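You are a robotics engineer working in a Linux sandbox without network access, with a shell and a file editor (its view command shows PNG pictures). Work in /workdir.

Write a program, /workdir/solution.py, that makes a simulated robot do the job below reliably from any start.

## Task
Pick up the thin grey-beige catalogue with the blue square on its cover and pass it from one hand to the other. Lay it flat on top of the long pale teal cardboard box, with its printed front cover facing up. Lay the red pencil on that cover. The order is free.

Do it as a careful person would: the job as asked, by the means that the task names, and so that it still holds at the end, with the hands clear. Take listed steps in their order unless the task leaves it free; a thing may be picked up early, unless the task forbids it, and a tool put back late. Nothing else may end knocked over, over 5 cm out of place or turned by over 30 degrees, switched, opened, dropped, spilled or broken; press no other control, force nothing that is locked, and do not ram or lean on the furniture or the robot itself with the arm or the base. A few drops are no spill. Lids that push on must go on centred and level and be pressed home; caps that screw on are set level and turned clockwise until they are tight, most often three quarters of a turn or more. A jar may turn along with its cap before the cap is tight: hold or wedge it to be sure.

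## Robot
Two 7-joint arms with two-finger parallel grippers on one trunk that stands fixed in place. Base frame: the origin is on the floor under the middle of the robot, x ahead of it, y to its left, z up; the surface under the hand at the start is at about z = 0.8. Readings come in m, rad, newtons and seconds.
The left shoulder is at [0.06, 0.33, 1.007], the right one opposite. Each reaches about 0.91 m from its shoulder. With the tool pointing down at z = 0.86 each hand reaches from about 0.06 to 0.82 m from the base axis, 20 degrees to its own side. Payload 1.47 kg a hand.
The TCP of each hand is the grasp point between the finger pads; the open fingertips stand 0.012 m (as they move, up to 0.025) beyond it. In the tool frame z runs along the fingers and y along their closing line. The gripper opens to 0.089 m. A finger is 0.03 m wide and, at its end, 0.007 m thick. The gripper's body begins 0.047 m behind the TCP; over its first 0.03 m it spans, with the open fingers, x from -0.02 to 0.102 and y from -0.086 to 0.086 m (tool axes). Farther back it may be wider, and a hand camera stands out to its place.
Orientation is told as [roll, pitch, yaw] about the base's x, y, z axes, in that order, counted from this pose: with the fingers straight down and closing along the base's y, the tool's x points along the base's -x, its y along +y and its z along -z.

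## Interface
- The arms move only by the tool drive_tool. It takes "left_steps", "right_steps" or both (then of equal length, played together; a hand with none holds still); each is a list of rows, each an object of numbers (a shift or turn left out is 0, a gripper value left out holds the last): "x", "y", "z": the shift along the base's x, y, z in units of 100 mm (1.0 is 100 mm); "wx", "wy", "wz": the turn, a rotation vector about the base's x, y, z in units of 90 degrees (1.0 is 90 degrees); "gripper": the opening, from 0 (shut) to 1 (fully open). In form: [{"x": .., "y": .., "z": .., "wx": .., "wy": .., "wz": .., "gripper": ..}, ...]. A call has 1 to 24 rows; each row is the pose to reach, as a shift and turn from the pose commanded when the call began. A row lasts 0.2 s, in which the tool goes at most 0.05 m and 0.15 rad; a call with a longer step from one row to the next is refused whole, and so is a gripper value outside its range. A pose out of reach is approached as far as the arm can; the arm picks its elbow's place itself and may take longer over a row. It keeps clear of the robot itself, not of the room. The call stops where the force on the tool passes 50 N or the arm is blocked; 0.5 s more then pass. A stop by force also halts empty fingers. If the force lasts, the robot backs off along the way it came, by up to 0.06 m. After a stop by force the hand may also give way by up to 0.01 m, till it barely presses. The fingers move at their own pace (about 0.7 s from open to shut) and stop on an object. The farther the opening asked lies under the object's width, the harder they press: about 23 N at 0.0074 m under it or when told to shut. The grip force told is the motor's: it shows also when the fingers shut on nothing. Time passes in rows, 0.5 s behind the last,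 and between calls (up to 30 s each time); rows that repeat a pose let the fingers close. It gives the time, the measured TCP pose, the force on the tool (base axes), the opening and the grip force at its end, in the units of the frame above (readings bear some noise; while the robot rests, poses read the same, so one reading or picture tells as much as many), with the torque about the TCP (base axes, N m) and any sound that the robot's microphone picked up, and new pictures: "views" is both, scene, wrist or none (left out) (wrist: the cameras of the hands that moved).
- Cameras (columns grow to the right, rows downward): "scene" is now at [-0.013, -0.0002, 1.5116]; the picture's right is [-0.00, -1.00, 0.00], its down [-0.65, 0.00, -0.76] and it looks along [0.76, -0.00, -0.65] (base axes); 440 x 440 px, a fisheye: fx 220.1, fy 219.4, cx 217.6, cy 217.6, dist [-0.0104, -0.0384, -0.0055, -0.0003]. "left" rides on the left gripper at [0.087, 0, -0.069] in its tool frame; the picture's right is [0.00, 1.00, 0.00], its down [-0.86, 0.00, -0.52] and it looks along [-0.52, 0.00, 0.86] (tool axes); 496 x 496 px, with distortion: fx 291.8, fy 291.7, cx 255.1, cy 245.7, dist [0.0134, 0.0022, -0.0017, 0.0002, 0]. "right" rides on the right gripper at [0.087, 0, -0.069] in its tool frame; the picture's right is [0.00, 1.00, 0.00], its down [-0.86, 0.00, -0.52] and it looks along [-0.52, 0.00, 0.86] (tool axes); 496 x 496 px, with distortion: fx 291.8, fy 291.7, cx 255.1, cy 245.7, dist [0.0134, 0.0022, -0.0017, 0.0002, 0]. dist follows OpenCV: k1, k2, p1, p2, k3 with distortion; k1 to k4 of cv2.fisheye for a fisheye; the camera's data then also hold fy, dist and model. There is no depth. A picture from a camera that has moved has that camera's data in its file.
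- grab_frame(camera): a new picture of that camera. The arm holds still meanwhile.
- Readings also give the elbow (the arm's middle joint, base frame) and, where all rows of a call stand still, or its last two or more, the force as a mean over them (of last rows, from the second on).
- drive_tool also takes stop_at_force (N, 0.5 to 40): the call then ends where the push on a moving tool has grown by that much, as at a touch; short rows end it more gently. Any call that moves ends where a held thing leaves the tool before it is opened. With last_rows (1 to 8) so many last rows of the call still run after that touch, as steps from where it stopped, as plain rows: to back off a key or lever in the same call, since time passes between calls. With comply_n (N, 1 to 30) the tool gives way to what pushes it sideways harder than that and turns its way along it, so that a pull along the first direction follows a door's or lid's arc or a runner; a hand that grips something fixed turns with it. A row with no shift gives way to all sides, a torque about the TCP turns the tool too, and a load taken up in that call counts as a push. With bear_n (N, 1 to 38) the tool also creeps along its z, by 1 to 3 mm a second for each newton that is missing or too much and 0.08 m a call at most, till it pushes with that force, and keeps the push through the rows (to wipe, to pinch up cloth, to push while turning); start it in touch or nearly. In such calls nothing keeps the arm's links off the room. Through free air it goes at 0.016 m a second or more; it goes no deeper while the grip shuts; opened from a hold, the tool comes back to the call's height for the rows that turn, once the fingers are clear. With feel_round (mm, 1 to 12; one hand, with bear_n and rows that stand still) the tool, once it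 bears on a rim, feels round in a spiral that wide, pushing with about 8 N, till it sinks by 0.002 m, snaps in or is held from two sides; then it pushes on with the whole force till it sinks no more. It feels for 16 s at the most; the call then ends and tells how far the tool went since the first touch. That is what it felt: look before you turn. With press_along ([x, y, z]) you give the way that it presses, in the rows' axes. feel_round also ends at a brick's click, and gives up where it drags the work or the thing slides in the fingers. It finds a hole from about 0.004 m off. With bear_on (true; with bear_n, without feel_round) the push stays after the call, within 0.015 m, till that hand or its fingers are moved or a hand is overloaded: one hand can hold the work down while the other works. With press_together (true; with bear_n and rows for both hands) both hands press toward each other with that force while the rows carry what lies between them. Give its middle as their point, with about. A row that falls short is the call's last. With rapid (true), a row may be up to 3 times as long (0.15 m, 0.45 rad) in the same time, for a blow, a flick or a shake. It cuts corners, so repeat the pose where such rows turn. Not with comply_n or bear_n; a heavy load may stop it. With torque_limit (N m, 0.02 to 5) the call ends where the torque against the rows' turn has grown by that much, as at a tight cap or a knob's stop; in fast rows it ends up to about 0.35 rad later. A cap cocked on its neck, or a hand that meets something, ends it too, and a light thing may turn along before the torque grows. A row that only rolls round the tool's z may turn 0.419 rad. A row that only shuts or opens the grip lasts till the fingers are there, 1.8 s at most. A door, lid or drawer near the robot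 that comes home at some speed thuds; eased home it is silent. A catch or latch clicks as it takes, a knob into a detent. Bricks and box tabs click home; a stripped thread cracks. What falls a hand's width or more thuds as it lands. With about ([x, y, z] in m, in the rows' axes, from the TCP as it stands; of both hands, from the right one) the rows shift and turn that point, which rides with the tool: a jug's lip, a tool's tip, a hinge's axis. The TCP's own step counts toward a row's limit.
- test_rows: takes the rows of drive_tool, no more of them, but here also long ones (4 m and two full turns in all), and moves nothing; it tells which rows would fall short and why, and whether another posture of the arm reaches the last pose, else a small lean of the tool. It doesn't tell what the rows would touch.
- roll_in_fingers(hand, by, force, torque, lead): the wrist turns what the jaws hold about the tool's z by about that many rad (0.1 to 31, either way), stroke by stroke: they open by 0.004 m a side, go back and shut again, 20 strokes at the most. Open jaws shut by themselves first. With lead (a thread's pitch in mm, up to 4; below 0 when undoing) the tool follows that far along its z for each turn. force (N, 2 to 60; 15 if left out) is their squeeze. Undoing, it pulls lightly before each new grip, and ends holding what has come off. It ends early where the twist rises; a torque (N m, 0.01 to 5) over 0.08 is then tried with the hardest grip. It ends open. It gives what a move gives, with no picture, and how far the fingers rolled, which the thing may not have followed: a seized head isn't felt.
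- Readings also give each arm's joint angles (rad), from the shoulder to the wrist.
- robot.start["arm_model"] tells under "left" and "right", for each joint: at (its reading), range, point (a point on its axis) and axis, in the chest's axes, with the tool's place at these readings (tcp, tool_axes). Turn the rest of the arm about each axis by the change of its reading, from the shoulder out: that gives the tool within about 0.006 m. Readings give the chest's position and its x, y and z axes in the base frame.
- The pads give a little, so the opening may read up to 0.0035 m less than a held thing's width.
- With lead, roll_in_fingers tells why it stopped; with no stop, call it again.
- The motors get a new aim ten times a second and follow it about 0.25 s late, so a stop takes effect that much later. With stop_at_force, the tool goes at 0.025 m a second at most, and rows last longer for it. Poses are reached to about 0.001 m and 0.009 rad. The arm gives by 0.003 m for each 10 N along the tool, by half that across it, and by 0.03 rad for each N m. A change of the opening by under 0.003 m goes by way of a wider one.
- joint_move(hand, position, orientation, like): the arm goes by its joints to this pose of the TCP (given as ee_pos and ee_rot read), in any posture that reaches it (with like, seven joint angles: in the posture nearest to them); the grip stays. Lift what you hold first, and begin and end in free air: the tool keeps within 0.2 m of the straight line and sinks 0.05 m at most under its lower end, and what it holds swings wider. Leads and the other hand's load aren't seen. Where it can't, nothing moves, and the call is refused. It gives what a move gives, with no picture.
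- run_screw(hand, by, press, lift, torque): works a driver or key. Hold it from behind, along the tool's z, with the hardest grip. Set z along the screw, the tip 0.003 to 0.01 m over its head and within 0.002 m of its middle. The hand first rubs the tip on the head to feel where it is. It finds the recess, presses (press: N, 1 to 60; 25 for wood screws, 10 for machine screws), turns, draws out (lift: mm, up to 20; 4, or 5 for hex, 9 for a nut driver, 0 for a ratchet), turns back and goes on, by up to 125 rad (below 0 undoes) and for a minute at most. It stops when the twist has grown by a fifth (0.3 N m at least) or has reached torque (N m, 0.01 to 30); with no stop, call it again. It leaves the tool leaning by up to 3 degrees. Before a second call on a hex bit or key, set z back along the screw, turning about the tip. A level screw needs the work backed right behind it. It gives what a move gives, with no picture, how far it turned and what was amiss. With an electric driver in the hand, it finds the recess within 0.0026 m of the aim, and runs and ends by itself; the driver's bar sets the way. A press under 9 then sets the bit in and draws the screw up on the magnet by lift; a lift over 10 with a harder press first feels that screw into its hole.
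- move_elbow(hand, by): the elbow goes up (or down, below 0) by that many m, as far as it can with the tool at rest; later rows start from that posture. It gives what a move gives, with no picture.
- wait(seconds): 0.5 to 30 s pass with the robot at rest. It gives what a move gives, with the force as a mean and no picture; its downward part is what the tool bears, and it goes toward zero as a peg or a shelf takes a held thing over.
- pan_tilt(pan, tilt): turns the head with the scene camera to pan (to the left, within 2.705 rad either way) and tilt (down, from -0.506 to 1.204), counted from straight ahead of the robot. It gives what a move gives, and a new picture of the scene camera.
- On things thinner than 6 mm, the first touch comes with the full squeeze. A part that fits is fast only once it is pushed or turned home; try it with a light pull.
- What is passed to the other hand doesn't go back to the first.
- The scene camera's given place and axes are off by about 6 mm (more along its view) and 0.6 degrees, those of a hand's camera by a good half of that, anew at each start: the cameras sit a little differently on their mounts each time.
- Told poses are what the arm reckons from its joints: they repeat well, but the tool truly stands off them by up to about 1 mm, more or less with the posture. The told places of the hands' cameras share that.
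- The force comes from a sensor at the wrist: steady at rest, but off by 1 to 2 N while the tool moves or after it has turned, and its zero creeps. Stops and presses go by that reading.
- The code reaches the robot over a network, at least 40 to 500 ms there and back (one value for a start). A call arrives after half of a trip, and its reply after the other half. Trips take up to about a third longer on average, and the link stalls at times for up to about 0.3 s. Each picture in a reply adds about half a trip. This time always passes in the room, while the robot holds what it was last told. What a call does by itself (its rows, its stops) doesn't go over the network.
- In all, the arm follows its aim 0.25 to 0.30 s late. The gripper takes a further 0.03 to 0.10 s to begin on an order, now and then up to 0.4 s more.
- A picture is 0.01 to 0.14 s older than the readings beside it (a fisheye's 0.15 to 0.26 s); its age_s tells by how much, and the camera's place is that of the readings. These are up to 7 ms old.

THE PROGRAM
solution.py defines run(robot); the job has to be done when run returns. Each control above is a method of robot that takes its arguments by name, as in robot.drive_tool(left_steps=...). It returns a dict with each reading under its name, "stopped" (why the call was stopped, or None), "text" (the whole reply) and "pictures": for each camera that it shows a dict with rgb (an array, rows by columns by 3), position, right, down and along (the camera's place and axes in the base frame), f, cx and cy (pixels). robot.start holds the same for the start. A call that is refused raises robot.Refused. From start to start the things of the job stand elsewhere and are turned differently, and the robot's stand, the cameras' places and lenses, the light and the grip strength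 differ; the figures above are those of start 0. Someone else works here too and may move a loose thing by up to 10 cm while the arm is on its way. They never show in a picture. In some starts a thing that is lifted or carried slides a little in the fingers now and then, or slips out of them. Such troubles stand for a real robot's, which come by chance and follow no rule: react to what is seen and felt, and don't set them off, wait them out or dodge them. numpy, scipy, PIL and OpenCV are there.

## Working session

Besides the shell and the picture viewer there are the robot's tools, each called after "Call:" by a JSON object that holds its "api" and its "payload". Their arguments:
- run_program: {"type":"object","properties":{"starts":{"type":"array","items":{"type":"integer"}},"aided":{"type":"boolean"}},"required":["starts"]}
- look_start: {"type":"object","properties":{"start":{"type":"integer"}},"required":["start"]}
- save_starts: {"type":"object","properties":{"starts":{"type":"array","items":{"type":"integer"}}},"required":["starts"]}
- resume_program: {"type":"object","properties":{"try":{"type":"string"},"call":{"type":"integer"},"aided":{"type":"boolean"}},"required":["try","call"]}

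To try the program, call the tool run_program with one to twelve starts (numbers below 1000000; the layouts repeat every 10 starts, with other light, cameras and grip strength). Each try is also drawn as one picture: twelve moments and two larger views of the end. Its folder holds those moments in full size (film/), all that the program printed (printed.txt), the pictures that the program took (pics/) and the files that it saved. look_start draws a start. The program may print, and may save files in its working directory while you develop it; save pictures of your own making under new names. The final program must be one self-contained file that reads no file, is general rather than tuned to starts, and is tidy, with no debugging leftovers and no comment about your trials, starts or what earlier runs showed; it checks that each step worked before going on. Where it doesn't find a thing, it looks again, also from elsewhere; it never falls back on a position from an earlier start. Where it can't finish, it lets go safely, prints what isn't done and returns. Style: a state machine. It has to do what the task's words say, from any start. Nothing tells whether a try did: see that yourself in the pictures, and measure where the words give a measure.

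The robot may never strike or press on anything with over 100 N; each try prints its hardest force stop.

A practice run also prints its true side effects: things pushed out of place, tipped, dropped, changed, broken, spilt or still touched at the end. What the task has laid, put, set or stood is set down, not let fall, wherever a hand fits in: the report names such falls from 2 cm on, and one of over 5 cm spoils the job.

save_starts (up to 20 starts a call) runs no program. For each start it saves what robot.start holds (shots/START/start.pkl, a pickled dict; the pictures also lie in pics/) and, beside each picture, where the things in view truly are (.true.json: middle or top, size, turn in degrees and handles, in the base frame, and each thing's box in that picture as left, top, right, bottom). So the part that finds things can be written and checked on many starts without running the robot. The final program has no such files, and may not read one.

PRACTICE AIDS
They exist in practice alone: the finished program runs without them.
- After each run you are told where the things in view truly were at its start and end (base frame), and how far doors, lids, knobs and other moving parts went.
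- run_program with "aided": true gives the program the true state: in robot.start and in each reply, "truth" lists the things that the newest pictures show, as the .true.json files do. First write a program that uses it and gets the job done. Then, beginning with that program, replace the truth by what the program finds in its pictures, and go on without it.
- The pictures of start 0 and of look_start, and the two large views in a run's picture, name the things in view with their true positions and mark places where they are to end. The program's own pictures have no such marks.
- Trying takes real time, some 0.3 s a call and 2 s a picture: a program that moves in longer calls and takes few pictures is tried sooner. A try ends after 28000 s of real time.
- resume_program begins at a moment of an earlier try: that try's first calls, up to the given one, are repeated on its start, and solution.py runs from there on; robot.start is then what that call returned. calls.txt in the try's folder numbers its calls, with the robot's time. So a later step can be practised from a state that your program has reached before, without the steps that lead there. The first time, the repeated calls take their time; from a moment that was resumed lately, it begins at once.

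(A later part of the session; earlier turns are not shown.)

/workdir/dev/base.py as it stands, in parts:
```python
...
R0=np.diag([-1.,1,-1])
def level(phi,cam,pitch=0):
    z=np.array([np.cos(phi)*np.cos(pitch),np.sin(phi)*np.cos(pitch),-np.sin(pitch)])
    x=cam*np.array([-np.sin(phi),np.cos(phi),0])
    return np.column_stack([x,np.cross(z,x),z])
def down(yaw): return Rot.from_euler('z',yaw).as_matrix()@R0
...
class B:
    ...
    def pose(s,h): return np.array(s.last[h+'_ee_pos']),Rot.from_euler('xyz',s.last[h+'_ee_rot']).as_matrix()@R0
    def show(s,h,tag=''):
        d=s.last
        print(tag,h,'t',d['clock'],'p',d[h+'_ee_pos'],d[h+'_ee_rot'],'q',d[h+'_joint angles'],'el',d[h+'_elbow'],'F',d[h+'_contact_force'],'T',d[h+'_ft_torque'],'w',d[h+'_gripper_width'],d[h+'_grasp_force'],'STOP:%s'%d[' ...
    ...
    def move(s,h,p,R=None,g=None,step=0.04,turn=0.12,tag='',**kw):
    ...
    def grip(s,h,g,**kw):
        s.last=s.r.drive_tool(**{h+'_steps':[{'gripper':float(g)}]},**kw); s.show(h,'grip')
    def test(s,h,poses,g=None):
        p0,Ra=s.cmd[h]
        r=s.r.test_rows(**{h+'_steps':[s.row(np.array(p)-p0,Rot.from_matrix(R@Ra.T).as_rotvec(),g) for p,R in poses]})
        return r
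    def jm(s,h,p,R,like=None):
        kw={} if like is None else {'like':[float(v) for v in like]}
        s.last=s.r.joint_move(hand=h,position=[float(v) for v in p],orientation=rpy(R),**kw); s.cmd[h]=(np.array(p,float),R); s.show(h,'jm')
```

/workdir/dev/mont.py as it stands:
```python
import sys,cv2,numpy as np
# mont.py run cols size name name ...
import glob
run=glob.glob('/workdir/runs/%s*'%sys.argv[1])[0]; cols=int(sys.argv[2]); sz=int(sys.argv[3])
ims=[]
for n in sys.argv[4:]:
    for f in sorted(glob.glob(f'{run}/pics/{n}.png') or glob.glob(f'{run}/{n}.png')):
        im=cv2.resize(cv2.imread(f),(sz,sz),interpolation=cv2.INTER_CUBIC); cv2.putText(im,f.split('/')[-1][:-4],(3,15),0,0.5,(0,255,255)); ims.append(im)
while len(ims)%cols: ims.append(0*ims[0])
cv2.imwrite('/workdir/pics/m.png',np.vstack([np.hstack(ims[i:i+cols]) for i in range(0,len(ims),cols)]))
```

```bash
cd /workdir; cat $(ls -d runs/* | tail -1)/printed.txt | cut -c1-220 | head -52
```

```text
 left t 2.8 p [0.3501, 0.5008, 1.0994] [-0.003, 0.0, -0.002] q [0.911, -0.967, -0.81, 2.047, -0.658, 1.817, -2.957] el [-0.0451, 0.5279, 1.203] F [-0.2, -0.3, -0.1] T [0.05, -0.05, -0.01] w 0.0889 0.0 
 right t 8.3 p [0.2495, -0.0994, 0.9502] [-1.572, 0.002, 1.571] q [1.735, -0.166, 0.113, 2.902, -1.309, 1.663, -1.967] el [0.054, -0.3281, 1.3049] F [-0.2, 0.0, -0.1] T [0.03, -0.02, -0.06] w 0.0122 0.0 
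R com (0.3, -0.1) fail [20, 25, 30, 35] joint 4 at its end (1 is at the shoulder)
R com (0.35, -0.1) fail [15, 20, 25, 30] joint 4 at its end (1 is at the shoulder)
R com (0.35, 0) fail [35, 40, 45, 50] joint 4 at its end (1 is at the shoulder)
R com (0.4, -0.1) fail [15, 20, 25, 30] joint 4 at its end (1 is at the shoulder)
R com (0.4, 0) fail [40, 45, 50, 55] the arm would meet the robot's body
R com (0.35, 0.1) fail [60, 65, 70, 75] joint 5 at its end (1 is at the shoulder)
R com (0.4, 0.1) fail [] 
R com (0.45, 0.0) fail [] 
R com (0.45, 0.1) fail [] 
R com (0.35, 0.2) fail [75, 80, 85, 90] the arm would meet the robot's body
R com (0.4, 0.2) fail [65, 70, 75, 80] the arm would meet the robot's body
pick 0.11 -0.25  -50   .   .   .   .   .   .   .   .   .   .   .
pick 0.11 -0.2    .   .   . -20   .   .   .   .   .   .   .   .
pick 0.11 -0.15    .   .   .   . -10   0   .   .   .   .   .   .
pick 0.11 -0.1  -50   .   .   .   .   0  10  20  30  40   .   .
pick 0.11 -0.05  -50 -40   .   .   .   .  10  20  30  40  50   .
pick 0.11 0  -50 -40   .   .   .   .   .   .  30  40  50  60
pick 0.11 0.05    . -40 -30   .   .   .   .   .   .   .  50  60
pick 0.11 0.1    .   . -30   .   .   .   .   .   .   .   .  60
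pick 0.15 -0.25  -50   .   .   .   .   .   .   .   .   .   .   .
pick 0.15 -0.2  -50 -40 -30   .   .   .   .   .   .   .   .   .
pick 0.15 -0.15  -50   .   .   . -10   0   .   .  30   .   .   .
pick 0.15 -0.1  -50 -40   .   .   .   0  10  20  30  40   .   .
pick 0.15 -0.05  -50 -40   .   .   .   .  10  20  30  40  50   .
pick 0.15 0  -50 -40 -30   .   .   .   .   .  30  40  50  60
pick 0.15 0.05    .   . -30   .   .   .   .   .  30  40  50  60
pick 0.15 0.1    .   .   . -20   .   .   .   .   .  40  50  60
pick 0.2 -0.25  -50   .   .   .   .   .   .   .   .   .   .   .
pick 0.2 -0.2  -50 -40 -30   .   .   .   .   .   .   .   .   .
pick 0.2 -0.15  -50 -40 -30 -20 -10   0  10  20   .   .   .   .
pick 0.2 -0.1  -50 -40 -30 -20 -10   0  10  20  30   .   .   .
pick 0.2 -0.05  -50 -40 -30 -20   .   .  10  20  30  40   .   .
pick 0.2 0  -50 -40 -30 -20   .   .   .  20  30  40  50   .
pick 0.2 0.05    .   . -30 -20 -10   .   .  20  30  40  50  60
pick 0.2 0.1    .   .   . -20 -10   0  10  20  30  40  50  60
pick 0.25 -0.25  -50 -40   .   . -10   .   .   .   .   .   .   .
pick 0.25 -0.2  -50 -40 -30 -20 -10   0   .   .   .   .   .   .
pick 0.25 -0.15  -50 -40 -30 -20 -10   0  10   .   .   .   .   .
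pick 0.25 -0.1  -50 -40 -30 -20 -10   0  10  20  30   .   .   .
pick 0.25 -0.05  -50 -40 -30 -20 -10   0  10  20  30  40   .   .
pick 0.25 0  -50 -40 -30 -20 -10   0  10  20  30  40  50   .
pick 0.25 0.05    . -40 -30 -20 -10   0  10  20  30  40  50  60
pick 0.25 0.1    .   .   . -20 -10   0  10  20  30  40  50  60
 right t 27.1 p [0.22, -0.1496, 0.95] [-1.571, 0.002, 1.576] q [1.906, -0.304, 0.192, 3.025, -1.077, 1.724, -1.963] el [0.0629, -0.37, 1.302] F [0.2, -0.2, -0.1] T [0.03, -0.01, -0.05] w 0.0122 0.0 
jm left t 30.1 p [0.3503, 0.15, 0.9698] [1.573, 0.002, 3.142] q [0.052, -0.065, -0.307, 2.714, 1.337, 1.674, -1.093] el [0.092, 0.3439, 1.3029] F [0.0, -0.1, -0.1] T [0.01, 0.0, 0.01] w 0.0889 0.1 
grip left t 31.3 p [0.3504, 0.1501, 0.97] [1.573, 0.002, -3.141] q [0.052, -0.066, -0.307, 2.714, 1.337, 1.674, -1.093] el [0.092, 0.3439, 1.3029] F [0.1, -0.2, -0.1] T [0.01, -0.01, 0.0] w 0.0399 0.1 
L com (0.3, 0.0) fail [-170, -180] the arm is stretched
L com (0.3, 0.0) fail [-80, -70, -60, -50] the arm would meet the robot's body
L com (0.35, 0) fail [-160, -170, -180] the arm is stretched
L com (0.35, 0) fail [-70, -60, -50, -40] the arm would meet the robot's body
```

```bash
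cd /workdir/dev; cat > e.py <<'EOF'
import re
D=np.radians
def unit(a): return np.array([np.cos(a),np.sin(a)])
def wrap(a,p=2*np.pi): return (a+p/2)%p-p/2
def tr(b,key):
    for t in b.last['truth']:
        if t['name'].endswith(key): return np.array(t['centre']),D(t['yaw']),t['tilt']
PREV={}
def log(b,tag):
    s=''
    for k in ('catalogue','lid','pencil'):
        t=tr(b,k)
        if t is None: s+=' %s -'%k; continue
        s+=' %s %s %.0f t%d'%(k,t[0],np.degrees(t[1]),t[2]); PREV[k]=t
    print('  TRUE',tag,b.last['clock'],s)
def inside(P,c,yaw,m=0):
    d=P-c; return (abs(d@unit(yaw))<0.12+m)&(abs(d@unit(yaw+np.pi/2))<0.085+m)
def grasps(c,yaw,edge):
    out=[]
    body=np.array([(x,z) for x in np.linspace(-0.04,0.102,12) for z in (-0.047,-0.07)])
    for phi in D(np.arange(-50,61,5)):
        u=unit(phi); v=-unit(phi+np.pi/2)
        for o in np.arange(-0.04,0.041,0.01):
            ts=np.arange(-0.2,0,0.001); L=c+o*v+ts[:,None]*u; ins=inside(L,c,yaw)
            if not ins.any(): continue
            e=L[ins.argmax()]
            for bite in np.arange(0.04,0.012,-0.002):
                p=e+(bite-0.0245)*u; Bp=p+body[:,:1]*v+body[:,1:]*u
                if (p+0.0245*u)[0]+0.015*abs(v[0])<edge-0.005 and Bp[:,0].max()<edge-0.012 and not inside(Bp,c,yaw,0.01).any():
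                    lever=np.linalg.norm(e+bite/2*u-c)
                    out.append((min(bite/lever,0.36)-0.5*abs(o)-0.05*abs(phi-D(10))-0.05*abs(wrap(phi-yaw,np.pi/2)),phi,p,bite,o)); break
    return sorted(out,key=lambda t:-t[0])
def eye(c,yaw,h=0.34,tilt=D(15)):
    R=Rot.from_euler('z',yaw).as_matrix()@Rot.from_euler('y',tilt).as_matrix()@R0
    cam=np.r_[c[:2]-0.06*unit(yaw),c[2]+h]
    return cam-R@np.array([0.087,0,-0.069]),R
def run(robot):
    b=B(robot); log(b,'start')
    c,yaw,_=PREV['catalogue']; box=PREV['lid'][0]; edge=box[0]-0.09
    b.move('right',[0.33,-0.42,1.08]); b.move('left',[0.33,0.42,1.08])
    b.last=robot.pan_tilt(pan=0,tilt=1.1); log(b,'head')
    b.move('left',*eye(box,0),views='both'); log(b,'box')
    b.move('left',*eye(c,0),views='both'); log(b,'eye')
    b.jm('right',[0.24,-0.11,0.9],level(0,-1),like=[1.8,0.1,0.1,2.85,-1.25,1.65,-1.8])
    b.grip('right',0.4)
    for attempt in range(3):
        b.last=robot.drive_tool(left_steps=[{}],views='both'); log(b,'eye2')
        c,yaw,_=PREV['catalogue']
        for g in grasps(c[:2],yaw,edge)[:30]:
            _,phi,p,bite,o=g; R=level(phi,-1,D(4)); pre=p-(bite+0.015)*unit(phi)
            t=b.test('right',[(np.r_[pre,0.87],R),(np.r_[pre,0.809],R),(np.r_[p,0.809],R),(np.r_[p,0.87],R)])['text']
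            if 'every' in t: break
        else: print('NO GRASP',t); return
        print('grasp',g,np.degrees(phi))
        b.move('right',np.r_[pre,0.87],R); b.move('right',np.r_[pre,0.809],R,step=0.02)
        b.last=robot.drive_tool(left_steps=[{}],right_steps=[{}],views='both'); log(b,'pre')
        if np.linalg.norm(PREV['catalogue'][0]-c)<0.005: break
        b.move('right',np.r_[pre,0.87],R)
    b.move('right',np.r_[p,0.809],R,step=0.01,stop_at_force=4)
    b.last=robot.drive_tool(left_steps=[{}],right_steps=[{'gripper':0}],views='both'); b.show('right'); log(b,'closed')
    b.move('left',[0.4,0.38,1.12],down(0))
    b.move('right',np.r_[p,0.85],level(phi,-1),step=0.012,views='scene'); log(b,'lift')
    if b.last['right_gripper_width']<0.006: return
    c,yaw,_=PREV['catalogue']
    beta=wrap(yaw-phi-D(45),np.pi)+D(45); psi=np.clip(D(60)+beta,D(50),D(90)); phr=psi-beta
    rel=Rot.from_euler('z',phr-phi).as_matrix()[:2,:2]@(c[:2]-p)
    H=np.array([0.43,0.06]); print('beta psi',np.degrees([beta,psi,phr]))
    b.move('right',np.r_[p+[0.06,0],0.93],level(phi,-1),step=0.025,views='scene'); log(b,'up')
    b.move('right',np.r_[H-rel,0.94],level(phr,-1),step=0.025,turn=0.08,views='scene'); log(b,'H')
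    if b.last['right_gripper_width']<0.006: return
    b.move('left',*eye(np.r_[H,0.94],0,0.27),views='both'); log(b,'eyeH')
    c,yaw,_=PREV['catalogue']; psi=psi+wrap(yaw-psi,np.pi); RL=level(psi-np.pi,1)
    pl=np.r_[c[:2]+(0.12-0.016)*unit(psi),c[2]]; n=np.r_[unit(psi),0]
    b.move('left',pl+0.1*n+[0,0,0.14],down(0))
    b.jm('left',pl+0.1*n+[0,0,0.1],RL,like=[0.0,0.2,-0.3,2.2,1.0,1.8,-1.2])
    b.move('left',pl+0.06*n,g=0.55,views='both'); log(b,'preL')
    b.move('left',pl,step=0.01,stop_at_force=4,views='both'); log(b,'inL')
    b.grip('left',0,views='both'); b.show('right'); log(b,'both')
    if b.last['left_gripper_width']<0.006: return
    b.grip('right',0.5,views='scene'); b.show('left'); log(b,'Ropen')
    b.move('right',b.cmd['right'][0]-0.07*b.cmd['right'][1][:,2],step=0.02,views='scene'); log(b,'Rback')
    b.move('right',b.cmd['right'][0]+[0,-0.03,0.1])
    b.jm('right',[0.4,-0.2,1.15],down(0),like=[1.5,-0.5,-0.9,2.1,-0.4,1.4,-2.3])
    b.move('right',*eye(np.array([0.38,0.14,0.87]),0,0.36),g=1,views='both'); log(b,'eyeR')
    if b.last['left_gripper_width']<0.006: return
    c,yaw,_=PREV['catalogue']; box,byaw,_=PREV['lid']; psi=psi+wrap(yaw-psi,np.pi); ax=np.pi/2+wrap(byaw-np.pi/2,np.pi)
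    Q=Rot.from_euler('z',ax-psi).as_matrix(); n=np.r_[unit(ax),0]
    pp=box+0.055*n+Q@(b.cmd['left'][0]-c); pp[2]=0.94; RL=Q@RL
    b.move('left',pp,RL,step=0.025,turn=0.08,views='scene'); log(b,'over')
    pp[2]=0.885; b.move('left',pp,step=0.02); b.last=robot.drive_tool(right_steps=[{}],views='both'); log(b,'low')
    if b.last['left_gripper_width']<0.006: return
    pp[2]=0.86; b.move('left',pp,step=0.002,stop_at_force=2,views='both'); log(b,'touch')
    p=b.cmd['left'][0]
    b.grip('left',0.25,views='both'); log(b,'rel')
    b.move('left',p+0.06*n,step=0.015); b.last=robot.drive_tool(left_steps=[{'gripper':0}],right_steps=[{}],views='both'); log(b,'back')
    c=PREV['catalogue'][0]
    q=np.r_[(box+(0.12+0.025)*n)[:2],0.873]
    b.move('left',np.r_[b.cmd['left'][0][:2],0.873]); b.move('left',q,step=0.006,stop_at_force=12,views='both'); log(b,'pushed')
    b.move('left',q+0.06*n,views='both'); b.last=robot.drive_tool(right_steps=[{}],views='both'); log(b,'pushed')
    b.move('left',q+0.1*n+[0,0,0.12])
    pc,pyaw,_=PREV['pencil']
    b.move('right',*eye(pc,0,0.28),views='both'); log(b,'eyeP')
    for k in range(3):
        pc,pyaw,_=PREV['pencil']; gy=wrap(pyaw-D(-40),np.pi)+D(-40)
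        b.move('right',np.r_[pc[:2],0.9],down(gy),g=0.45,views='both'); log(b,'overP')
        if np.linalg.norm(PREV['pencil'][0]-pc)<0.005: break
    b.move('right',np.r_[pc[:2],0.84]); b.move('right',np.r_[pc[:2],0.826],step=0.004,stop_at_force=4)
    b.grip('right',0,views='both'); log(b,'gripP')
    b.move('right',np.r_[pc[:2],0.94],views='both'); log(b,'liftP')
    c=PREV['catalogue'][0]
    b.move('right',np.r_[c[:2],0.94],down(ax-np.pi),views='both'); log(b,'carP')
    b.move('right',np.r_[c[:2],0.91]); b.move('right',np.r_[c[:2],0.89],step=0.002,stop_at_force=1.5)
    b.grip('right',0.3,views='both'); log(b,'relP')
    b.move('right',np.r_[c[:2],1.0]); b.move('right',*eye(c,0,0.3),g=1,views='both'); log(b,'end')
EOF
cat base.py e.py > ../solution.py
```

```text
(no output)
```

Call:
{"api": "run_program", "payload": {"starts": [0], "aided": true}}

```text
start 0: the program ran to its end; ended at 26 s after 32 calls; force stops 0; side effects: none; picture: runs/005_start0/film.png
truly, at the start (base frame, m): spares catalogue middle [0.367, -0.104, 0.805], turned 165.0 degrees; buttonhole kit box lid middle [0.37, 0.22, 0.834], turned -90.0 degrees; pencil middle [0.457, -0.324, 0.804], turned -69.0 degrees; leather panel middle [0.62, -0.25, 0.801], turned -87.0 degrees; leather wax tin middle [0.61, -0.4, 0.811], turned -90.0 degrees; nail brush middle [0.77, -0.23, 0.817], turned -85.0 degrees; sponge middle [0.62, -0.53, 0.816]; leather tab middle [0.61, 0.215, 0.801], turned -83.0 degrees; dip dish middle [0.77, -0.37, 0.815], turned -90.0 degrees; leather strap middle [0.625, 0.275, 0.801], turned -95.0 degrees; heavy thread spool middle [0.72, 0.175, 0.822], turned -90.0 degrees; leather strap middle [0.63, 0.335, 0.801], turned -86.0 degrees
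truly, at the end (base frame, m): spares catalogue middle [0.367, -0.104, 0.805], turned 165.0 degrees; buttonhole kit box lid middle [0.37, 0.22, 0.834], turned -90.0 degrees; pencil middle [0.457, -0.324, 0.804], turned -69.0 degrees; leather wax tin middle [0.61, -0.4, 0.811], turned -90.0 degrees; leather strap middle [0.63, 0.335, 0.801], turned -86.0 degrees; leather panel middle [0.62, -0.25, 0.801], turned -87.0 degrees; sponge middle [0.62, -0.53, 0.816]; leather strap middle [0.625, 0.275, 0.801], turned -95.0 degrees; leather tab middle [0.61, 0.215, 0.801], turned -83.0 degrees
talogue [ 0.367 -0.104  0.805] 165 t0 lid [0.37  0.22  0.834] -90 t0 pencil [ 0.457 -0.324  0.804] -69 t0
jm right t 11.3 p [0.2764, -0.3551, 1.0258] [-1.065, -0.017, 0.079] q [1.129, -0.625, -0.251, 2.625, -0.798, 2.0, -2.213] el [0.0161, -0.453, 1.2739] F [-0.2, 0.3, -0.3] T [-0.01, -0.06, 0.0] w 0.0889 0.0 STOP:stopped (right hand): the arm was blocked; the commanded pose is now the measured one
grip right t 12.5 p [0.2765, -0.3551, 1.0259] [-1.063, -0.017, 0.079] q [1.129, -0.627, -0.251, 2.625, -0.798, 2.0, -2.215] el [0.016, -0.4539, 1.274] F [0.1, -0.2, -0.4] T [0.02, -0.05, -0.03] w 0.0357 0.1 
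  TRUE eye2 13.2  catalogue [ 0.367 -0.104  0.805] 165 t0 lid [0.37  0.22  0.834] -90 t0 pencil [ 0.457 -0.324  0.804] -69 t0
grasp (np.float64(0.26575214112810486), np.float64(-0.08726646259971647), array([ 0.247, -0.134]), np.float64(0.036), np.float64(0.040000000000000015)) -5.0
 right t 15.1 p [0.2337, -0.3746, 0.9962] [-1.052, 0.051, -0.008] q [1.101, -0.691, -0.248, 2.731, -0.698, 2.019, -2.162] el [0.0048, -0.4672, 1.2649] F [0.0, -0.1, 0.1] T [0.07, -0.04, -0.01] w 0.0357 0.1 
 right t 17.1 p [0.2333, -0.3748, 0.9357] [-1.055, 0.052, -0.011] q [0.571, -0.567, 0.202, 2.861, -0.595, 1.655, -2.25] el [-0.0419, -0.383, 1.282] F [0.2, 0.1, 0.2] T [0.07, -0.04, -0.03] w 0.0357 0.1 
  TRUE pre 17.8  catalogue [ 0.367 -0.104  0.805] 165 t0 lid [0.37  0.22  0.834] -90 t0 pencil [ 0.457 -0.324  0.804] -69 t0
 right t 20.6 p [0.2851, -0.3796, 0.9351] [-1.051, 0.052, -0.012] q [0.482, -0.403, 0.133, 2.752, -0.731, 1.567, -2.26] el [-0.0031, -0.3548, 1.2969] F [0.4, -0.3, -0.1] T [0.01, 0.03, -0.05] w 0.0357 0.0 
 right t 21.7 p [0.2851, -0.3795, 0.9351] [-1.051, 0.052, -0.012] q [0.482, -0.403, 0.133, 2.752, -0.731, 1.567, -2.26] el [-0.0031, -0.3548, 1.2969] F [0.4, -0.3, -0.2] T [-0.01, 0.03, -0.06] w 0.0 18.8 
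  TRUE closed 21.7  catalogue [ 0.367 -0.104  0.805] 165 t0 lid [0.37  0.22  0.834] -90 t0 pencil [ 0.457 -0.324  0.804] -69 t0
 left t 25.0 p [0.4003, 0.3819, 1.1195] [0.004, -0.002, -0.005] q [0.888, -0.642, -0.689, 2.002, -0.396, 1.655, -2.876] el [-0.004, 0.4619, 1.2659] F [0.2, -0.3, -0.4] T [0.04, 0.02, 0.02] w 0.0889 0.0 
 right t 26.4 p [0.2842, -0.3788, 0.9762] [-1.056, -0.01, -0.009] q [0.496, -0.525, 0.152, 2.726, -0.73, 1.662, -2.306] el [-0.034, -0.372, 1.2871] F [-0.3, -0.1, -0.2] T [-0.03, -0.03, 0.04] w 0.0 18.9 
  TRUE lift 26.4  catalogue [ 0.367 -0.104  0.805] 165 t0 lid [0.37  0.22  0.834] -90 t0 pencil [ 0.457 -0.324  0.804] -69 t0
```

```bash
cd /workdir; cat $(ls -d runs/* | tail -1)/printed.txt | grep -v '^left_\|^right_\|^clock' | sed 's/ el \[[^]]*\]//' | cut -c1-230 | head -90
```

```text
  TRUE start 0.0  catalogue [ 0.367 -0.104  0.805] 165 t0 lid [0.37  0.22  0.834] -90 t0 pencil [ 0.457 -0.324  0.804] -69 t0
 right t 1.8 p [0.3292, -0.4197, 1.0801] [0.001, -0.004, -0.002] q [1.028, -1.114, -0.693, 2.232, -0.639, 1.845, -2.663] F [-0.1, 0.3, -0.3] T [-0.04, -0.01, 0.0] w 0.0889 0.0 
 left t 4.2 p [0.3293, 0.4203, 1.0795] [-0.003, 0.0, -0.001] q [0.73, -0.922, -0.621, 2.258, -0.482, 1.686, -2.883] F [-0.2, -0.2, 0.1] T [0.02, -0.02, 0.01] w 0.0889 0.0 
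  TRUE head 5.5  catalogue [ 0.367 -0.104  0.805] 165 t0 lid [0.37  0.22  0.834] -90 t0 pencil [ 0.457 -0.324  0.804] -69 t0
 left t 7.3 p [0.3765, 0.2199, 1.0852] [0.002, 0.26, 0.002] q [0.991, -0.333, -0.585, 1.95, -0.07, 1.71, -2.688] F [0.3, 0.0, 0.5] T [0.0, 0.03, 0.0] w 0.0889 0.1 
  TRUE box 7.3  catalogue [ 0.367 -0.104  0.805] 165 t0 lid [0.37  0.22  0.834] -90 t0 pencil [ 0.457 -0.324  0.804] -69 t0
 left t 9.7 p [0.3729, -0.1039, 1.0563] [0.002, 0.258, 0.002] q [1.155, 0.379, -0.403, 1.304, 0.325, 1.674, -2.372] F [0.1, -0.4, 0.4] T [0.05, 0.02, -0.01] w 0.0889 0.1 
  TRUE eye 9.7  catalogue [ 0.367 -0.104  0.805] 165 t0 lid [0.37  0.22  0.834] -90 t0 pencil [ 0.457 -0.324  0.804] -69 t0
jm right t 11.3 p [0.2764, -0.3551, 1.0258] [-1.065, -0.017, 0.079] q [1.129, -0.625, -0.251, 2.625, -0.798, 2.0, -2.213] F [-0.2, 0.3, -0.3] T [-0.01, -0.06, 0.0] w 0.0889 0.0 STOP:stopped (right hand): the arm was blocked; the c
grip right t 12.5 p [0.2765, -0.3551, 1.0259] [-1.063, -0.017, 0.079] q [1.129, -0.627, -0.251, 2.625, -0.798, 2.0, -2.215] F [0.1, -0.2, -0.4] T [0.02, -0.05, -0.03] w 0.0357 0.1 
  TRUE eye2 13.2  catalogue [ 0.367 -0.104  0.805] 165 t0 lid [0.37  0.22  0.834] -90 t0 pencil [ 0.457 -0.324  0.804] -69 t0
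grasp (np.float64(0.26575214112810486), np.float64(-0.08726646259971647), array([ 0.247, -0.134]), np.float64(0.036), np.float64(0.040000000000000015)) -5.0
 right t 15.1 p [0.2337, -0.3746, 0.9962] [-1.052, 0.051, -0.008] q [1.101, -0.691, -0.248, 2.731, -0.698, 2.019, -2.162] F [0.0, -0.1, 0.1] T [0.07, -0.04, -0.01] w 0.0357 0.1 
 right t 17.1 p [0.2333, -0.3748, 0.9357] [-1.055, 0.052, -0.011] q [0.571, -0.567, 0.202, 2.861, -0.595, 1.655, -2.25] F [0.2, 0.1, 0.2] T [0.07, -0.04, -0.03] w 0.0357 0.1 
  TRUE pre 17.8  catalogue [ 0.367 -0.104  0.805] 165 t0 lid [0.37  0.22  0.834] -90 t0 pencil [ 0.457 -0.324  0.804] -69 t0
 right t 20.6 p [0.2851, -0.3796, 0.9351] [-1.051, 0.052, -0.012] q [0.482, -0.403, 0.133, 2.752, -0.731, 1.567, -2.26] F [0.4, -0.3, -0.1] T [0.01, 0.03, -0.05] w 0.0357 0.0 
 right t 21.7 p [0.2851, -0.3795, 0.9351] [-1.051, 0.052, -0.012] q [0.482, -0.403, 0.133, 2.752, -0.731, 1.567, -2.26] F [0.4, -0.3, -0.2] T [-0.01, 0.03, -0.06] w 0.0 18.8 
  TRUE closed 21.7  catalogue [ 0.367 -0.104  0.805] 165 t0 lid [0.37  0.22  0.834] -90 t0 pencil [ 0.457 -0.324  0.804] -69 t0
 left t 25.0 p [0.4003, 0.3819, 1.1195] [0.004, -0.002, -0.005] q [0.888, -0.642, -0.689, 2.002, -0.396, 1.655, -2.876] F [0.2, -0.3, -0.4] T [0.04, 0.02, 0.02] w 0.0889 0.0 
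 right t 26.4 p [0.2842, -0.3788, 0.9762] [-1.056, -0.01, -0.009] q [0.496, -0.525, 0.152, 2.726, -0.73, 1.662, -2.306] F [-0.3, -0.1, -0.2] T [-0.03, -0.03, 0.04] w 0.0 18.9 
  TRUE lift 26.4  catalogue [ 0.367 -0.104  0.805] 165 t0 lid [0.37  0.22  0.834] -90 t0 pencil [ 0.457 -0.324  0.804] -69 t0
```

```bash
cd /workdir/dev; ls ../runs/005_start0/pics/*.png ../runs/005_start0/film | xargs -n1 basename | tr '\n' ' '; python3 mont.py 005 3 440 005_scene 008_scene 008_left
```

```text
000_left.png 000_right.png 000_scene.png 003_scene.png 004_left.png 004_scene.png 005_left.png 005_scene.png 008_left.png 008_scene.png 028_left.png 028_right.png 028_scene.png 030_left.png 030_right.png 030_scene.png 032_scene.png film: 00_0s.png 01_5s.png 02_5s.png 03_7s.png 04_10s.png 05_13s.png 06_13s.png 07_18s.png 08_22s.png 09_26s.png 10_26s.png 11_26s.png 
```

View /workdir/pics/m.png

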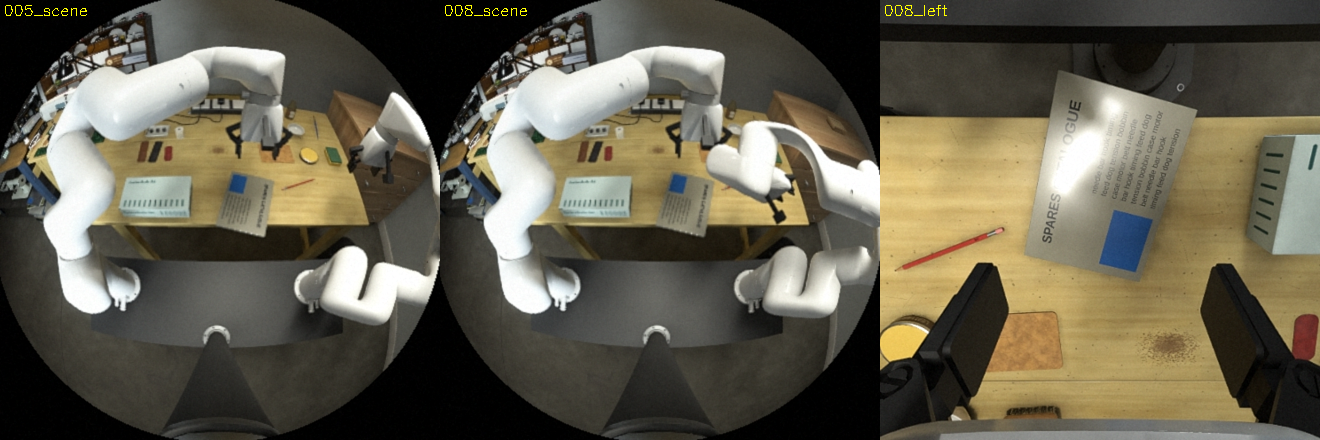

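```bash
cd /workdir/dev; python3 - <<'EOF'
s=open('e.py').read()
s=s.replace("""    b.move('left',*eye(c,0),views='both'); log(b,'eye')
    b.jm('right',[0.24,-0.11,0.9],level(0,-1),like=[1.8,0.1,0.1,2.85,-1.25,1.65,-1.8])
    b.grip('right',0.4)
""","""    b.move('right',[0.40,-0.15,1.05])
    b.move('right',[0.22,-0.11,0.9],level(0,-1),g=0.4)
    b.move('left',*eye(c+[0.03,0.1,0],0),views='both'); log(b,'eye')
""")
s=s.replace("""    b.move('left',pl+0.1*n+[0,0,0.14],down(0))
    b.jm('left',pl+0.1*n+[0,0,0.1],RL,like=[0.0,0.2,-0.3,2.2,1.0,1.8,-1.2])
""","""    b.move('left',pl+0.1*n+[0,0,0.14],down(D(80)))
    b.move('left',pl+0.1*n+[0,0,0.05],RL)
""")
s=s.replace("eye(np.r_[H,0.94],0,0.27)","eye(np.r_[H+[0.03,0.1],0.94],0,0.29)")
s=s.replace("""    b.jm('right',[0.4,-0.2,1.15],down(0),like=[1.5,-0.5,-0.9,2.1,-0.4,1.4,-2.3])
""","""    b.move('right',[0.42,-0.15,1.12],down(0))
""")
open('e.py','w').write(s)
EOF
cat base.py e.py > ../solution.py
cat > last.sh <<'EOF'
cat $(ls -d /workdir/runs/* | tail -${1:-1} | head -1)/printed.txt | grep -v '^left_\|^right_\|^clock\|^chest\|^head' | sed 's/ T \[[^]]*\]//; s/ lid \[0.[0-9]* *0.[0-9]* *0.834\] -90 t0/ lid ok/; s/, / /g; s/  */ /g' | cut -c1-230
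EOF
```

```text
(no output)
```

Call:
{"api": "run_program", "payload": {"starts": [0], "aided": true}}

```text
start 0: the program ran to its end; ended at 43 s after 24 calls; force stops 0; side effects: catalogue is still touched; picture: runs/006_start0/film.png
truly, at the start (base frame, m): spares catalogue middle [0.367, -0.104, 0.805], turned 165.0 degrees; buttonhole kit box lid middle [0.37, 0.22, 0.834], turned -90.0 degrees; pencil middle [0.457, -0.324, 0.804], turned -69.0 degrees; leather panel middle [0.62, -0.25, 0.801], turned -87.0 degrees; leather wax tin middle [0.61, -0.4, 0.811], turned -90.0 degrees; nail brush middle [0.77, -0.23, 0.817], turned -85.0 degrees; sponge middle [0.62, -0.53, 0.816]; leather tab middle [0.61, 0.215, 0.801], turned -83.0 degrees; dip dish middle [0.77, -0.37, 0.815], turned -90.0 degrees; leather strap middle [0.625, 0.275, 0.801], turned -95.0 degrees; heavy thread spool middle [0.72, 0.175, 0.822], turned -90.0 degrees; leather strap middle [0.63, 0.335, 0.801], turned -86.0 degrees
truly, at the end (base frame, m): spares catalogue middle [0.41, -0.102, 0.903], turned 165.0 degrees; buttonhole kit box lid middle [0.37, 0.22, 0.834], turned -90.0 degrees; pencil middle [0.457, -0.324, 0.804], turned -69.0 degrees; buttonhole kit box middle [0.37, 0.22, 0.829], turned -90.0 degrees; leather panel middle [0.62, -0.25, 0.801], turned -87.0 degrees; leather tab middle [0.61, 0.215, 0.801], turned -83.0 degrees; heavy thread spool middle [0.72, 0.175, 0.822], turned -90.0 degrees; leather strap middle [0.625, 0.275, 0.801], turned -95.0 degrees; nail brush middle [0.77, -0.23, 0.817], turned -85.0 degrees; leather wax tin middle [0.61, -0.4, 0.811], turned -90.0 degrees
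.9054] [-1.567, 0.002, 1.743] q [1.433, -0.202, 0.243, 3.163, -1.632, 1.508, -1.744] el [0.0461, -0.337, 1.3039] F [0.1, -0.3, -3.4] T [-0.13, 0.35, 0.03] w 0.0106 22.6 
  TRUE up 30.0  catalogue [ 0.41  -0.104  0.904] 165 t1 lid [0.37  0.22  0.834] -90 t0 pencil [ 0.457 -0.324  0.804] -69 t0
 right t 30.9 p [0.2889, -0.1432, 0.9047] [-1.567, 0.0, 1.743] q [1.431, -0.19, 0.241, 3.156, -1.637, 1.51, -1.738] el [0.0472, -0.3341, 1.3039] F [0.4, 0.0, -3.1] T [-0.13, 0.4, 0.0] w 0.0106 22.6 
  TRUE H 30.9  catalogue [ 0.41  -0.102  0.903] 165 t1 lid [0.37  0.22  0.834] -90 t0 pencil [ 0.457 -0.324  0.804] -69 t0
 left t 32.8 p [0.4669, 0.1582, 1.1399] [0.003, 0.263, 0.002] q [0.981, 0.183, -0.74, 1.339, 0.192, 1.922, -2.864] el [0.14, 0.273, 1.2879] F [0.3, -0.3, 0.2] T [0.04, 0.04, -0.02] w 0.0889 0.1 
  TRUE eyeH 32.8  catalogue [ 0.41  -0.102  0.903] 165 t1 lid [0.37  0.22  0.834] -90 t0 pencil [ 0.457 -0.324  0.804] -69 t0
 left t 35.5 p [0.5621, -0.0549, 1.0745] [0.04, 0.082, 0.951] q [0.733, 0.935, -0.628, 0.351, 0.609, 1.957, -1.646] el [0.2751, 0.1781, 1.146] F [-0.2, -0.3, 0.1] T [0.06, -0.05, 0.03] w 0.0889 0.1 
 left t 37.0 p [0.5622, -0.0536, 1.074] [0.042, 0.082, 0.951] q [0.733, 0.935, -0.628, 0.353, 0.609, 1.958, -1.648] el [0.275, 0.1779, 1.147] F [-0.1, -0.4, 0.0] T [0.07, -0.03, 0.02] w 0.0889 0.0 
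 left t 38.2 p [0.5227, -0.0426, 1.024] [0.038, 0.082, 0.956] q [1.223, 0.607, -0.895, 1.239, 0.534, 1.557, -1.799] el [0.1651, 0.161, 1.2289] F [-0.3, 0.1, 0.2] T [0.01, -0.06, 0.03] w 0.0486 0.1 
  TRUE preL 38.2  catalogue [ 0.41  -0.102  0.903] 165 t1 lid [0.37  0.22  0.834] -90 t0 pencil [ 0.457 -0.324  0.804] -69 t0
 left t 41.3 p [0.4645, -0.0279, 1.0241] [0.038, 0.08, 0.957] q [1.491, 0.386, -0.991, 1.557, 0.401, 1.426, -1.731] el [0.115, 0.1971, 1.268] F [0.3, 0.1, 0.1] T [-0.01, 0.04, 0.0] w 0.0486 0.0 
  TRUE inL 41.3  catalogue [ 0.41  -0.102  0.903] 165 t1 lid [0.37  0.22  0.834] -90 t0 pencil [ 0.457 -0.324  0.804] -69 t0
grip left t 42.5 p [0.4647, -0.028, 1.0243] [0.038, 0.08, 0.957] q [1.491, 0.386, -0.991, 1.555, 0.401, 1.428, -1.731] el [0.115, 0.1971, 1.268] F [0.2, 0.1, 0.0] T [0.0, 0.04, 0.0] w 0.0 18.5 
 right t 42.5 p [0.2889, -0.1433, 0.9047] [-1.567, 0.0, 1.743] q [1.431, -0.192, 0.241, 3.156, -1.637, 1.51, -1.738] el [0.0472, -0.3341, 1.3039] F [0.2, 0.3, -3.0] T [-0.14, 0.42, -0.04] w 0.011 23.6 
  TRUE both 42.5  catalogue [ 0.41  -0.102  0.903] 165 t1 lid [0.37  0.22  0.834] -90 t0 pencil [ 0.457 -0.324  0.804] -69 t0
```

```bash
cd /workdir; sh dev/last.sh | tail -n +6 | head -62
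```

```text
 TRUE box 7.3 catalogue [ 0.367 -0.104 0.805] 165 t0 lid ok pencil [ 0.457 -0.324 0.804] -69 t0
 right t 9.5 p [0.4008 -0.1491 1.0503] [-0.004 0.002 -0.001] q [1.468 -0.483 -0.787 2.107 -0.342 1.403 -2.335] el [0.0859 -0.437 1.2839] F [0.1 -0.4 -0.4] w 0.0889 0.1 
 right t 13.7 p [0.2197 -0.1093 0.9] [-1.571 -0.002 1.573] q [1.758 0.091 0.209 2.848 -1.187 1.667 -1.752] el [0.0351 -0.2559 1.2943] F [-0.2 -0.2 0.2] w 0.0357 0.1 
 left t 15.5 p [0.4032 -0.0039 1.0563] [0.002 0.26 0.0] q [1.075 0.187 -0.44 1.553 0.232 1.63 -2.517] el [0.1279 0.252 1.286] F [-0.1 0.3 0.2] w 0.0889 0.1 
 TRUE eye 15.5 catalogue [ 0.367 -0.104 0.805] 165 t0 lid ok pencil [ 0.457 -0.324 0.804] -69 t0
 TRUE eye2 16.3 catalogue [ 0.367 -0.104 0.805] 165 t0 lid ok pencil [ 0.457 -0.324 0.804] -69 t0
grasp (np.float64(0.29433657819818165) np.float64(0.17453292519943295) array([ 0.247 -0.145]) np.float64(0.04) np.float64(0.02000000000000001)) 10.0
 right t 17.4 p [0.1928 -0.1551 0.8696] [-1.504 -0.003 1.747] q [1.883 0.04 0.365 3.033 -1.068 1.552 -1.625] el [0.0238 -0.2782 1.2979] F [0.0 0.1 0.1] w 0.0357 0.1 
 right t 18.8 p [0.1929 -0.1546 0.8089] [-1.505 -0.003 1.742] q [1.913 0.452 0.241 2.89 -1.183 1.531 -1.353] el [-0.0102 -0.1709 1.248] F [-0.1 -0.1 -0.2] w 0.0357 0.0 
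 TRUE pre 19.6 catalogue [ 0.367 -0.104 0.805] 165 t0 lid ok pencil [ 0.457 -0.324 0.804] -69 t0
 right t 22.5 p [0.2468 -0.1453 0.809] [-1.502 -0.003 1.742] q [1.792 0.436 0.086 2.934 -1.452 1.511 -1.337] el [0.018 -0.164 1.251] F [-0.3 -0.1 -0.1] w 0.0357 0.1 
 right t 23.6 p [0.2468 -0.1451 0.8095] [-1.52 -0.005 1.742] q [1.799 0.459 0.086 2.923 -1.443 1.527 -1.323] el [0.0161 -0.159 1.2462] F [0.3 -0.2 0.9] w 0.0122 22.7 
 TRUE closed 23.6 catalogue [ 0.368 -0.104 0.807] 165 t1 lid ok pencil [ 0.457 -0.324 0.804] -69 t0
 left t 27.1 p [0.4 0.3794 1.12] [-0.002 0.002 0.0] q [0.866 -0.627 -0.677 2.0 -0.375 1.651 -2.885] el [-0.005 0.457 1.268] F [0.1 -0.4 -0.1] w 0.0889 0.2 
 right t 28.6 p [0.2465 -0.1453 0.8499] [-1.569 0.0 1.743] q [1.805 0.274 0.12 2.998 -1.391 1.578 -1.44] el [0.0241 -0.2059 1.275] F [0.0 -0.5 -3.4] w 0.0106 23.1 
 TRUE lift 28.6 catalogue [ 0.367 -0.104 0.848] 165 t1 lid ok pencil [ 0.457 -0.324 0.804] -69 t0
beta psi [-25. 50. 75.]
 right t 30.0 p [0.2886 -0.1454 0.9054] [-1.567 0.002 1.743] q [1.433 -0.202 0.243 3.163 -1.632 1.508 -1.744] el [0.0461 -0.337 1.3039] F [0.1 -0.3 -3.4] w 0.0106 22.6 
 TRUE up 30.0 catalogue [ 0.41 -0.104 0.904] 165 t1 lid ok pencil [ 0.457 -0.324 0.804] -69 t0
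 right t 30.9 p [0.2889 -0.1432 0.9047] [-1.567 0.0 1.743] q [1.431 -0.19 0.241 3.156 -1.637 1.51 -1.738] el [0.0472 -0.3341 1.3039] F [0.4 0.0 -3.1] w 0.0106 22.6 
 TRUE H 30.9 catalogue [ 0.41 -0.102 0.903] 165 t1 lid ok pencil [ 0.457 -0.324 0.804] -69 t0
 left t 32.8 p [0.4669 0.1582 1.1399] [0.003 0.263 0.002] q [0.981 0.183 -0.74 1.339 0.192 1.922 -2.864] el [0.14 0.273 1.2879] F [0.3 -0.3 0.2] w 0.0889 0.1 
 TRUE eyeH 32.8 catalogue [ 0.41 -0.102 0.903] 165 t1 lid ok pencil [ 0.457 -0.324 0.804] -69 t0
 left t 35.5 p [0.5621 -0.0549 1.0745] [0.04 0.082 0.951] q [0.733 0.935 -0.628 0.351 0.609 1.957 -1.646] el [0.2751 0.1781 1.146] F [-0.2 -0.3 0.1] w 0.0889 0.1 
 left t 37.0 p [0.5622 -0.0536 1.074] [0.042 0.082 0.951] q [0.733 0.935 -0.628 0.353 0.609 1.958 -1.648] el [0.275 0.1779 1.147] F [-0.1 -0.4 0.0] w 0.0889 0.0 
 left t 38.2 p [0.5227 -0.0426 1.024] [0.038 0.082 0.956] q [1.223 0.607 -0.895 1.239 0.534 1.557 -1.799] el [0.1651 0.161 1.2289] F [-0.3 0.1 0.2] w 0.0486 0.1 
 TRUE preL 38.2 catalogue [ 0.41 -0.102 0.903] 165 t1 lid ok pencil [ 0.457 -0.324 0.804] -69 t0
 left t 41.3 p [0.4645 -0.0279 1.0241] [0.038 0.08 0.957] q [1.491 0.386 -0.991 1.557 0.401 1.426 -1.731] el [0.115 0.1971 1.268] F [0.3 0.1 0.1] w 0.0486 0.0 
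 TRUE inL 41.3 catalogue [ 0.41 -0.102 0.903] 165 t1 lid ok pencil [ 0.457 -0.324 0.804] -69 t0
grip left t 42.5 p [0.4647 -0.028 1.0243] [0.038 0.08 0.957] q [1.491 0.386 -0.991 1.555 0.401 1.428 -1.731] el [0.115 0.1971 1.268] F [0.2 0.1 0.0] w 0.0 18.5 
 right t 42.5 p [0.2889 -0.1433 0.9047] [-1.567 0.0 1.743] q [1.431 -0.192 0.241 3.156 -1.637 1.51 -1.738] el [0.0472 -0.3341 1.3039] F [0.2 0.3 -3.0] w 0.011 23.6 
 TRUE both 42.5 catalogue [ 0.41 -0.102 0.903] 165 t1 lid ok pencil [ 0.457 -0.324 0.804] -69 t0
```

```bash
cd /workdir/dev; cp e.py pipe.py; cat > e.py <<'EOF'
D=np.radians
def unit(a): return np.array([np.cos(a),np.sin(a)])
def run(robot):
    b=B(robot)
    b.move('left',[0.35,0.5,1.1])
    r=robot.pan_tilt(pan=0,tilt=1.0)
    b.move('right',[0.40,-0.15,1.05])
    b.move('right',[0.22,-0.11,0.92],level(0,-1),g=0.13)
    S=np.array([0.06,-0.33])
    for rad,ang,phi in [(0.28,90,10),(0.32,70,20),(0.32,55,30),(0.32,50,45),(0.32,40,60),(0.32,30,75),(0.32,20,90),(0.32,10,105),(0.38,-10,105),(0.32,30,75),(0.32,55,30),(0.28,90,10)]:
        p=S+rad*unit(D(ang))+0.247*unit(D(phi))
        b.move('right',np.r_[p,0.94],level(D(phi),-1),step=0.03,turn=0.08,views='scene',tag=str((rad,ang,phi)))
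        if 'out of reach' in b.last['text']: print('SHORT',[l for l in b.last['text'].split('\n') if 'reach' in l]); b.cmd['right']=b.pose('right')
EOF
cat base.py e.py > ../solution.py
```

```text
(no output)
```

Call:
{"api": "run_program", "payload": {"starts": [0]}}

```text
start 0: the program ran to its end; ended at 31 s after 16 calls; force stops 0; side effects: none; picture: runs/007_start0/film.png
truly, at the start (base frame, m): spares catalogue middle [0.367, -0.104, 0.805], turned 165.0 degrees; buttonhole kit box lid middle [0.37, 0.22, 0.834], turned -90.0 degrees; pencil middle [0.457, -0.324, 0.804], turned -69.0 degrees; leather panel middle [0.62, -0.25, 0.801], turned -87.0 degrees; leather wax tin middle [0.61, -0.4, 0.811], turned -90.0 degrees; nail brush middle [0.77, -0.23, 0.817], turned -85.0 degrees; sponge middle [0.62, -0.53, 0.816]; leather tab middle [0.61, 0.215, 0.801], turned -83.0 degrees; dip dish middle [0.77, -0.37, 0.815], turned -90.0 degrees; leather strap middle [0.625, 0.275, 0.801], turned -95.0 degrees; heavy thread spool middle [0.72, 0.175, 0.822], turned -90.0 degrees; leather strap middle [0.63, 0.335, 0.801], turned -86.0 degrees
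truly, at the end (base frame, m): spares catalogue middle [0.388, -0.109, 0.805], turned 166.0 degrees; buttonhole kit box lid middle [0.37, 0.22, 0.834], turned -90.0 degrees; pencil middle [0.457, -0.324, 0.804], turned -69.0 degrees; buttonhole kit box middle [0.37, 0.22, 0.829], turned -90.0 degrees; leather tab middle [0.61, 0.215, 0.801], turned -83.0 degrees; leather panel middle [0.62, -0.25, 0.801], turned -87.0 degrees; leather strap middle [0.63, 0.335, 0.801], turned -86.0 degrees
2 0.2 
(0.32, 20, 90) right t 19.9 p [0.3601, 0.0261, 0.9401] [-1.569, -0.002, 3.138] q [2.032, 1.705, -1.304, 2.74, -2.827, 2.29, 0.03] el [-0.0231, -0.0489, 0.9539] F [-0.2, 0.0, 0.0] T [-0.03, 0.08, -0.11] w 0.0122 0.1 
(0.32, 10, 105) right t 21.3 p [0.3105, -0.0361, 0.9398] [-1.569, -0.002, -2.883] q [1.749, 1.747, -1.258, 2.745, -2.642, 2.843, 0.155] el [0.0581, -0.0399, 0.9401] F [-0.1, -0.1, -0.3] T [-0.01, 0.1, -0.1] w 0.0122 0.1 
(0.38, -10, 105) right t 23.3 p [0.3371, -0.0908, 0.9415] [-1.571, 0.002, -2.885] q [1.513, 1.955, -1.223, 2.587, -2.032, 2.882, 0.632] el [0.125, -0.068, 0.881] F [-0.4, 0.0, 0.0] T [-0.05, 0.09, -0.15] w 0.0122 0.0 STOP:stopped in row 4 (right hand): the arm was blocked (forearm on something outside); the commanded pose is now the measured one
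clock: 23.3
left_ee_pos: [0.3499, 0.5, 1.0999]
left_ee_rot: [0.0, 0.0, -0.002]
left_contact_force: [-0.1, -0.3, -0.1]
left_ft_torque: [0.05, -0.04, -0.01]
left_gripper_width: 0.0889
left_grasp_force: 0.0
left_joint angles: [0.908, -0.965, -0.805, 2.049, -0.658, 1.817, -2.955]
left_elbow: [-0.0452, 0.5269, 1.204]
right_ee_pos: [0.3371, -0.0908, 0.9415]
right_ee_rot: [-1.571, 0.002, -2.885]
right_contact_force: [-0.4, 0.0, 0.0]
right_ft_torque: [-0.05, 0.09, -0.15]
right_gripper_width: 0.0122
right_grasp_force: 0.0
right_joint angles: [1.513, 1.955, -1.223, 2.587, -2.032, 2.882, 0.632]
right_elb
SHORT ["right hand out of reach, approached as far as the arm can: row 4 (row 4: the arm would meet the robot's body; short by 0.026 m and 0.0 rad)"]
(0.32, 30, 75) right t 25.1 p [0.3845, 0.0258, 0.9405] [-1.572, -0.003, 3.023] q [2.117, 1.881, -1.258, 2.719, -2.644, 2.061, 0.187] el [-0.0401, -0.0698, 0.9019] F [-0.2, -0.2, -0.2] T [-0.02, 0.08, -0.12] w 0.0122 0.1 
SHORT ["right hand out of reach, approached as far as the arm can: row 6 (row 6: the arm would meet the robot's body; short by 0.022 m and 0.07 rad)"]
(0.32, 55, 30) right t 27.9 p [0.4298, 0.0444, 0.9396] [-1.569, 0.005, 2.443] q [2.416, 1.346, -1.389, 2.653, -2.948, 1.117, -0.319] el [-0.121, -0.1001, 1.0629] F [0.0, -0.1, 0.0] T [-0.02, 0.05, -0.09] w 0.0122 0.0 
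SHORT ["right hand out of reach, approached as far as the arm can: row 8 (row 8: the arm would meet the robot's body; short by 0.004 m and 0.035 rad)"]
(0.28, 90, 10) right t 30.8 p [0.3026, -0.0068, 0.9398] [-1.566, 0.0, 1.743] q [2.951, 2.035, -1.653, 2.499, -2.068, -0.538, -0.916] el [-0.1891, -0.2289, 0.88] F [-0.1, 0.1, 0.0] T [0.03, 0.02, -0.1] w 0.0122 0.0
```

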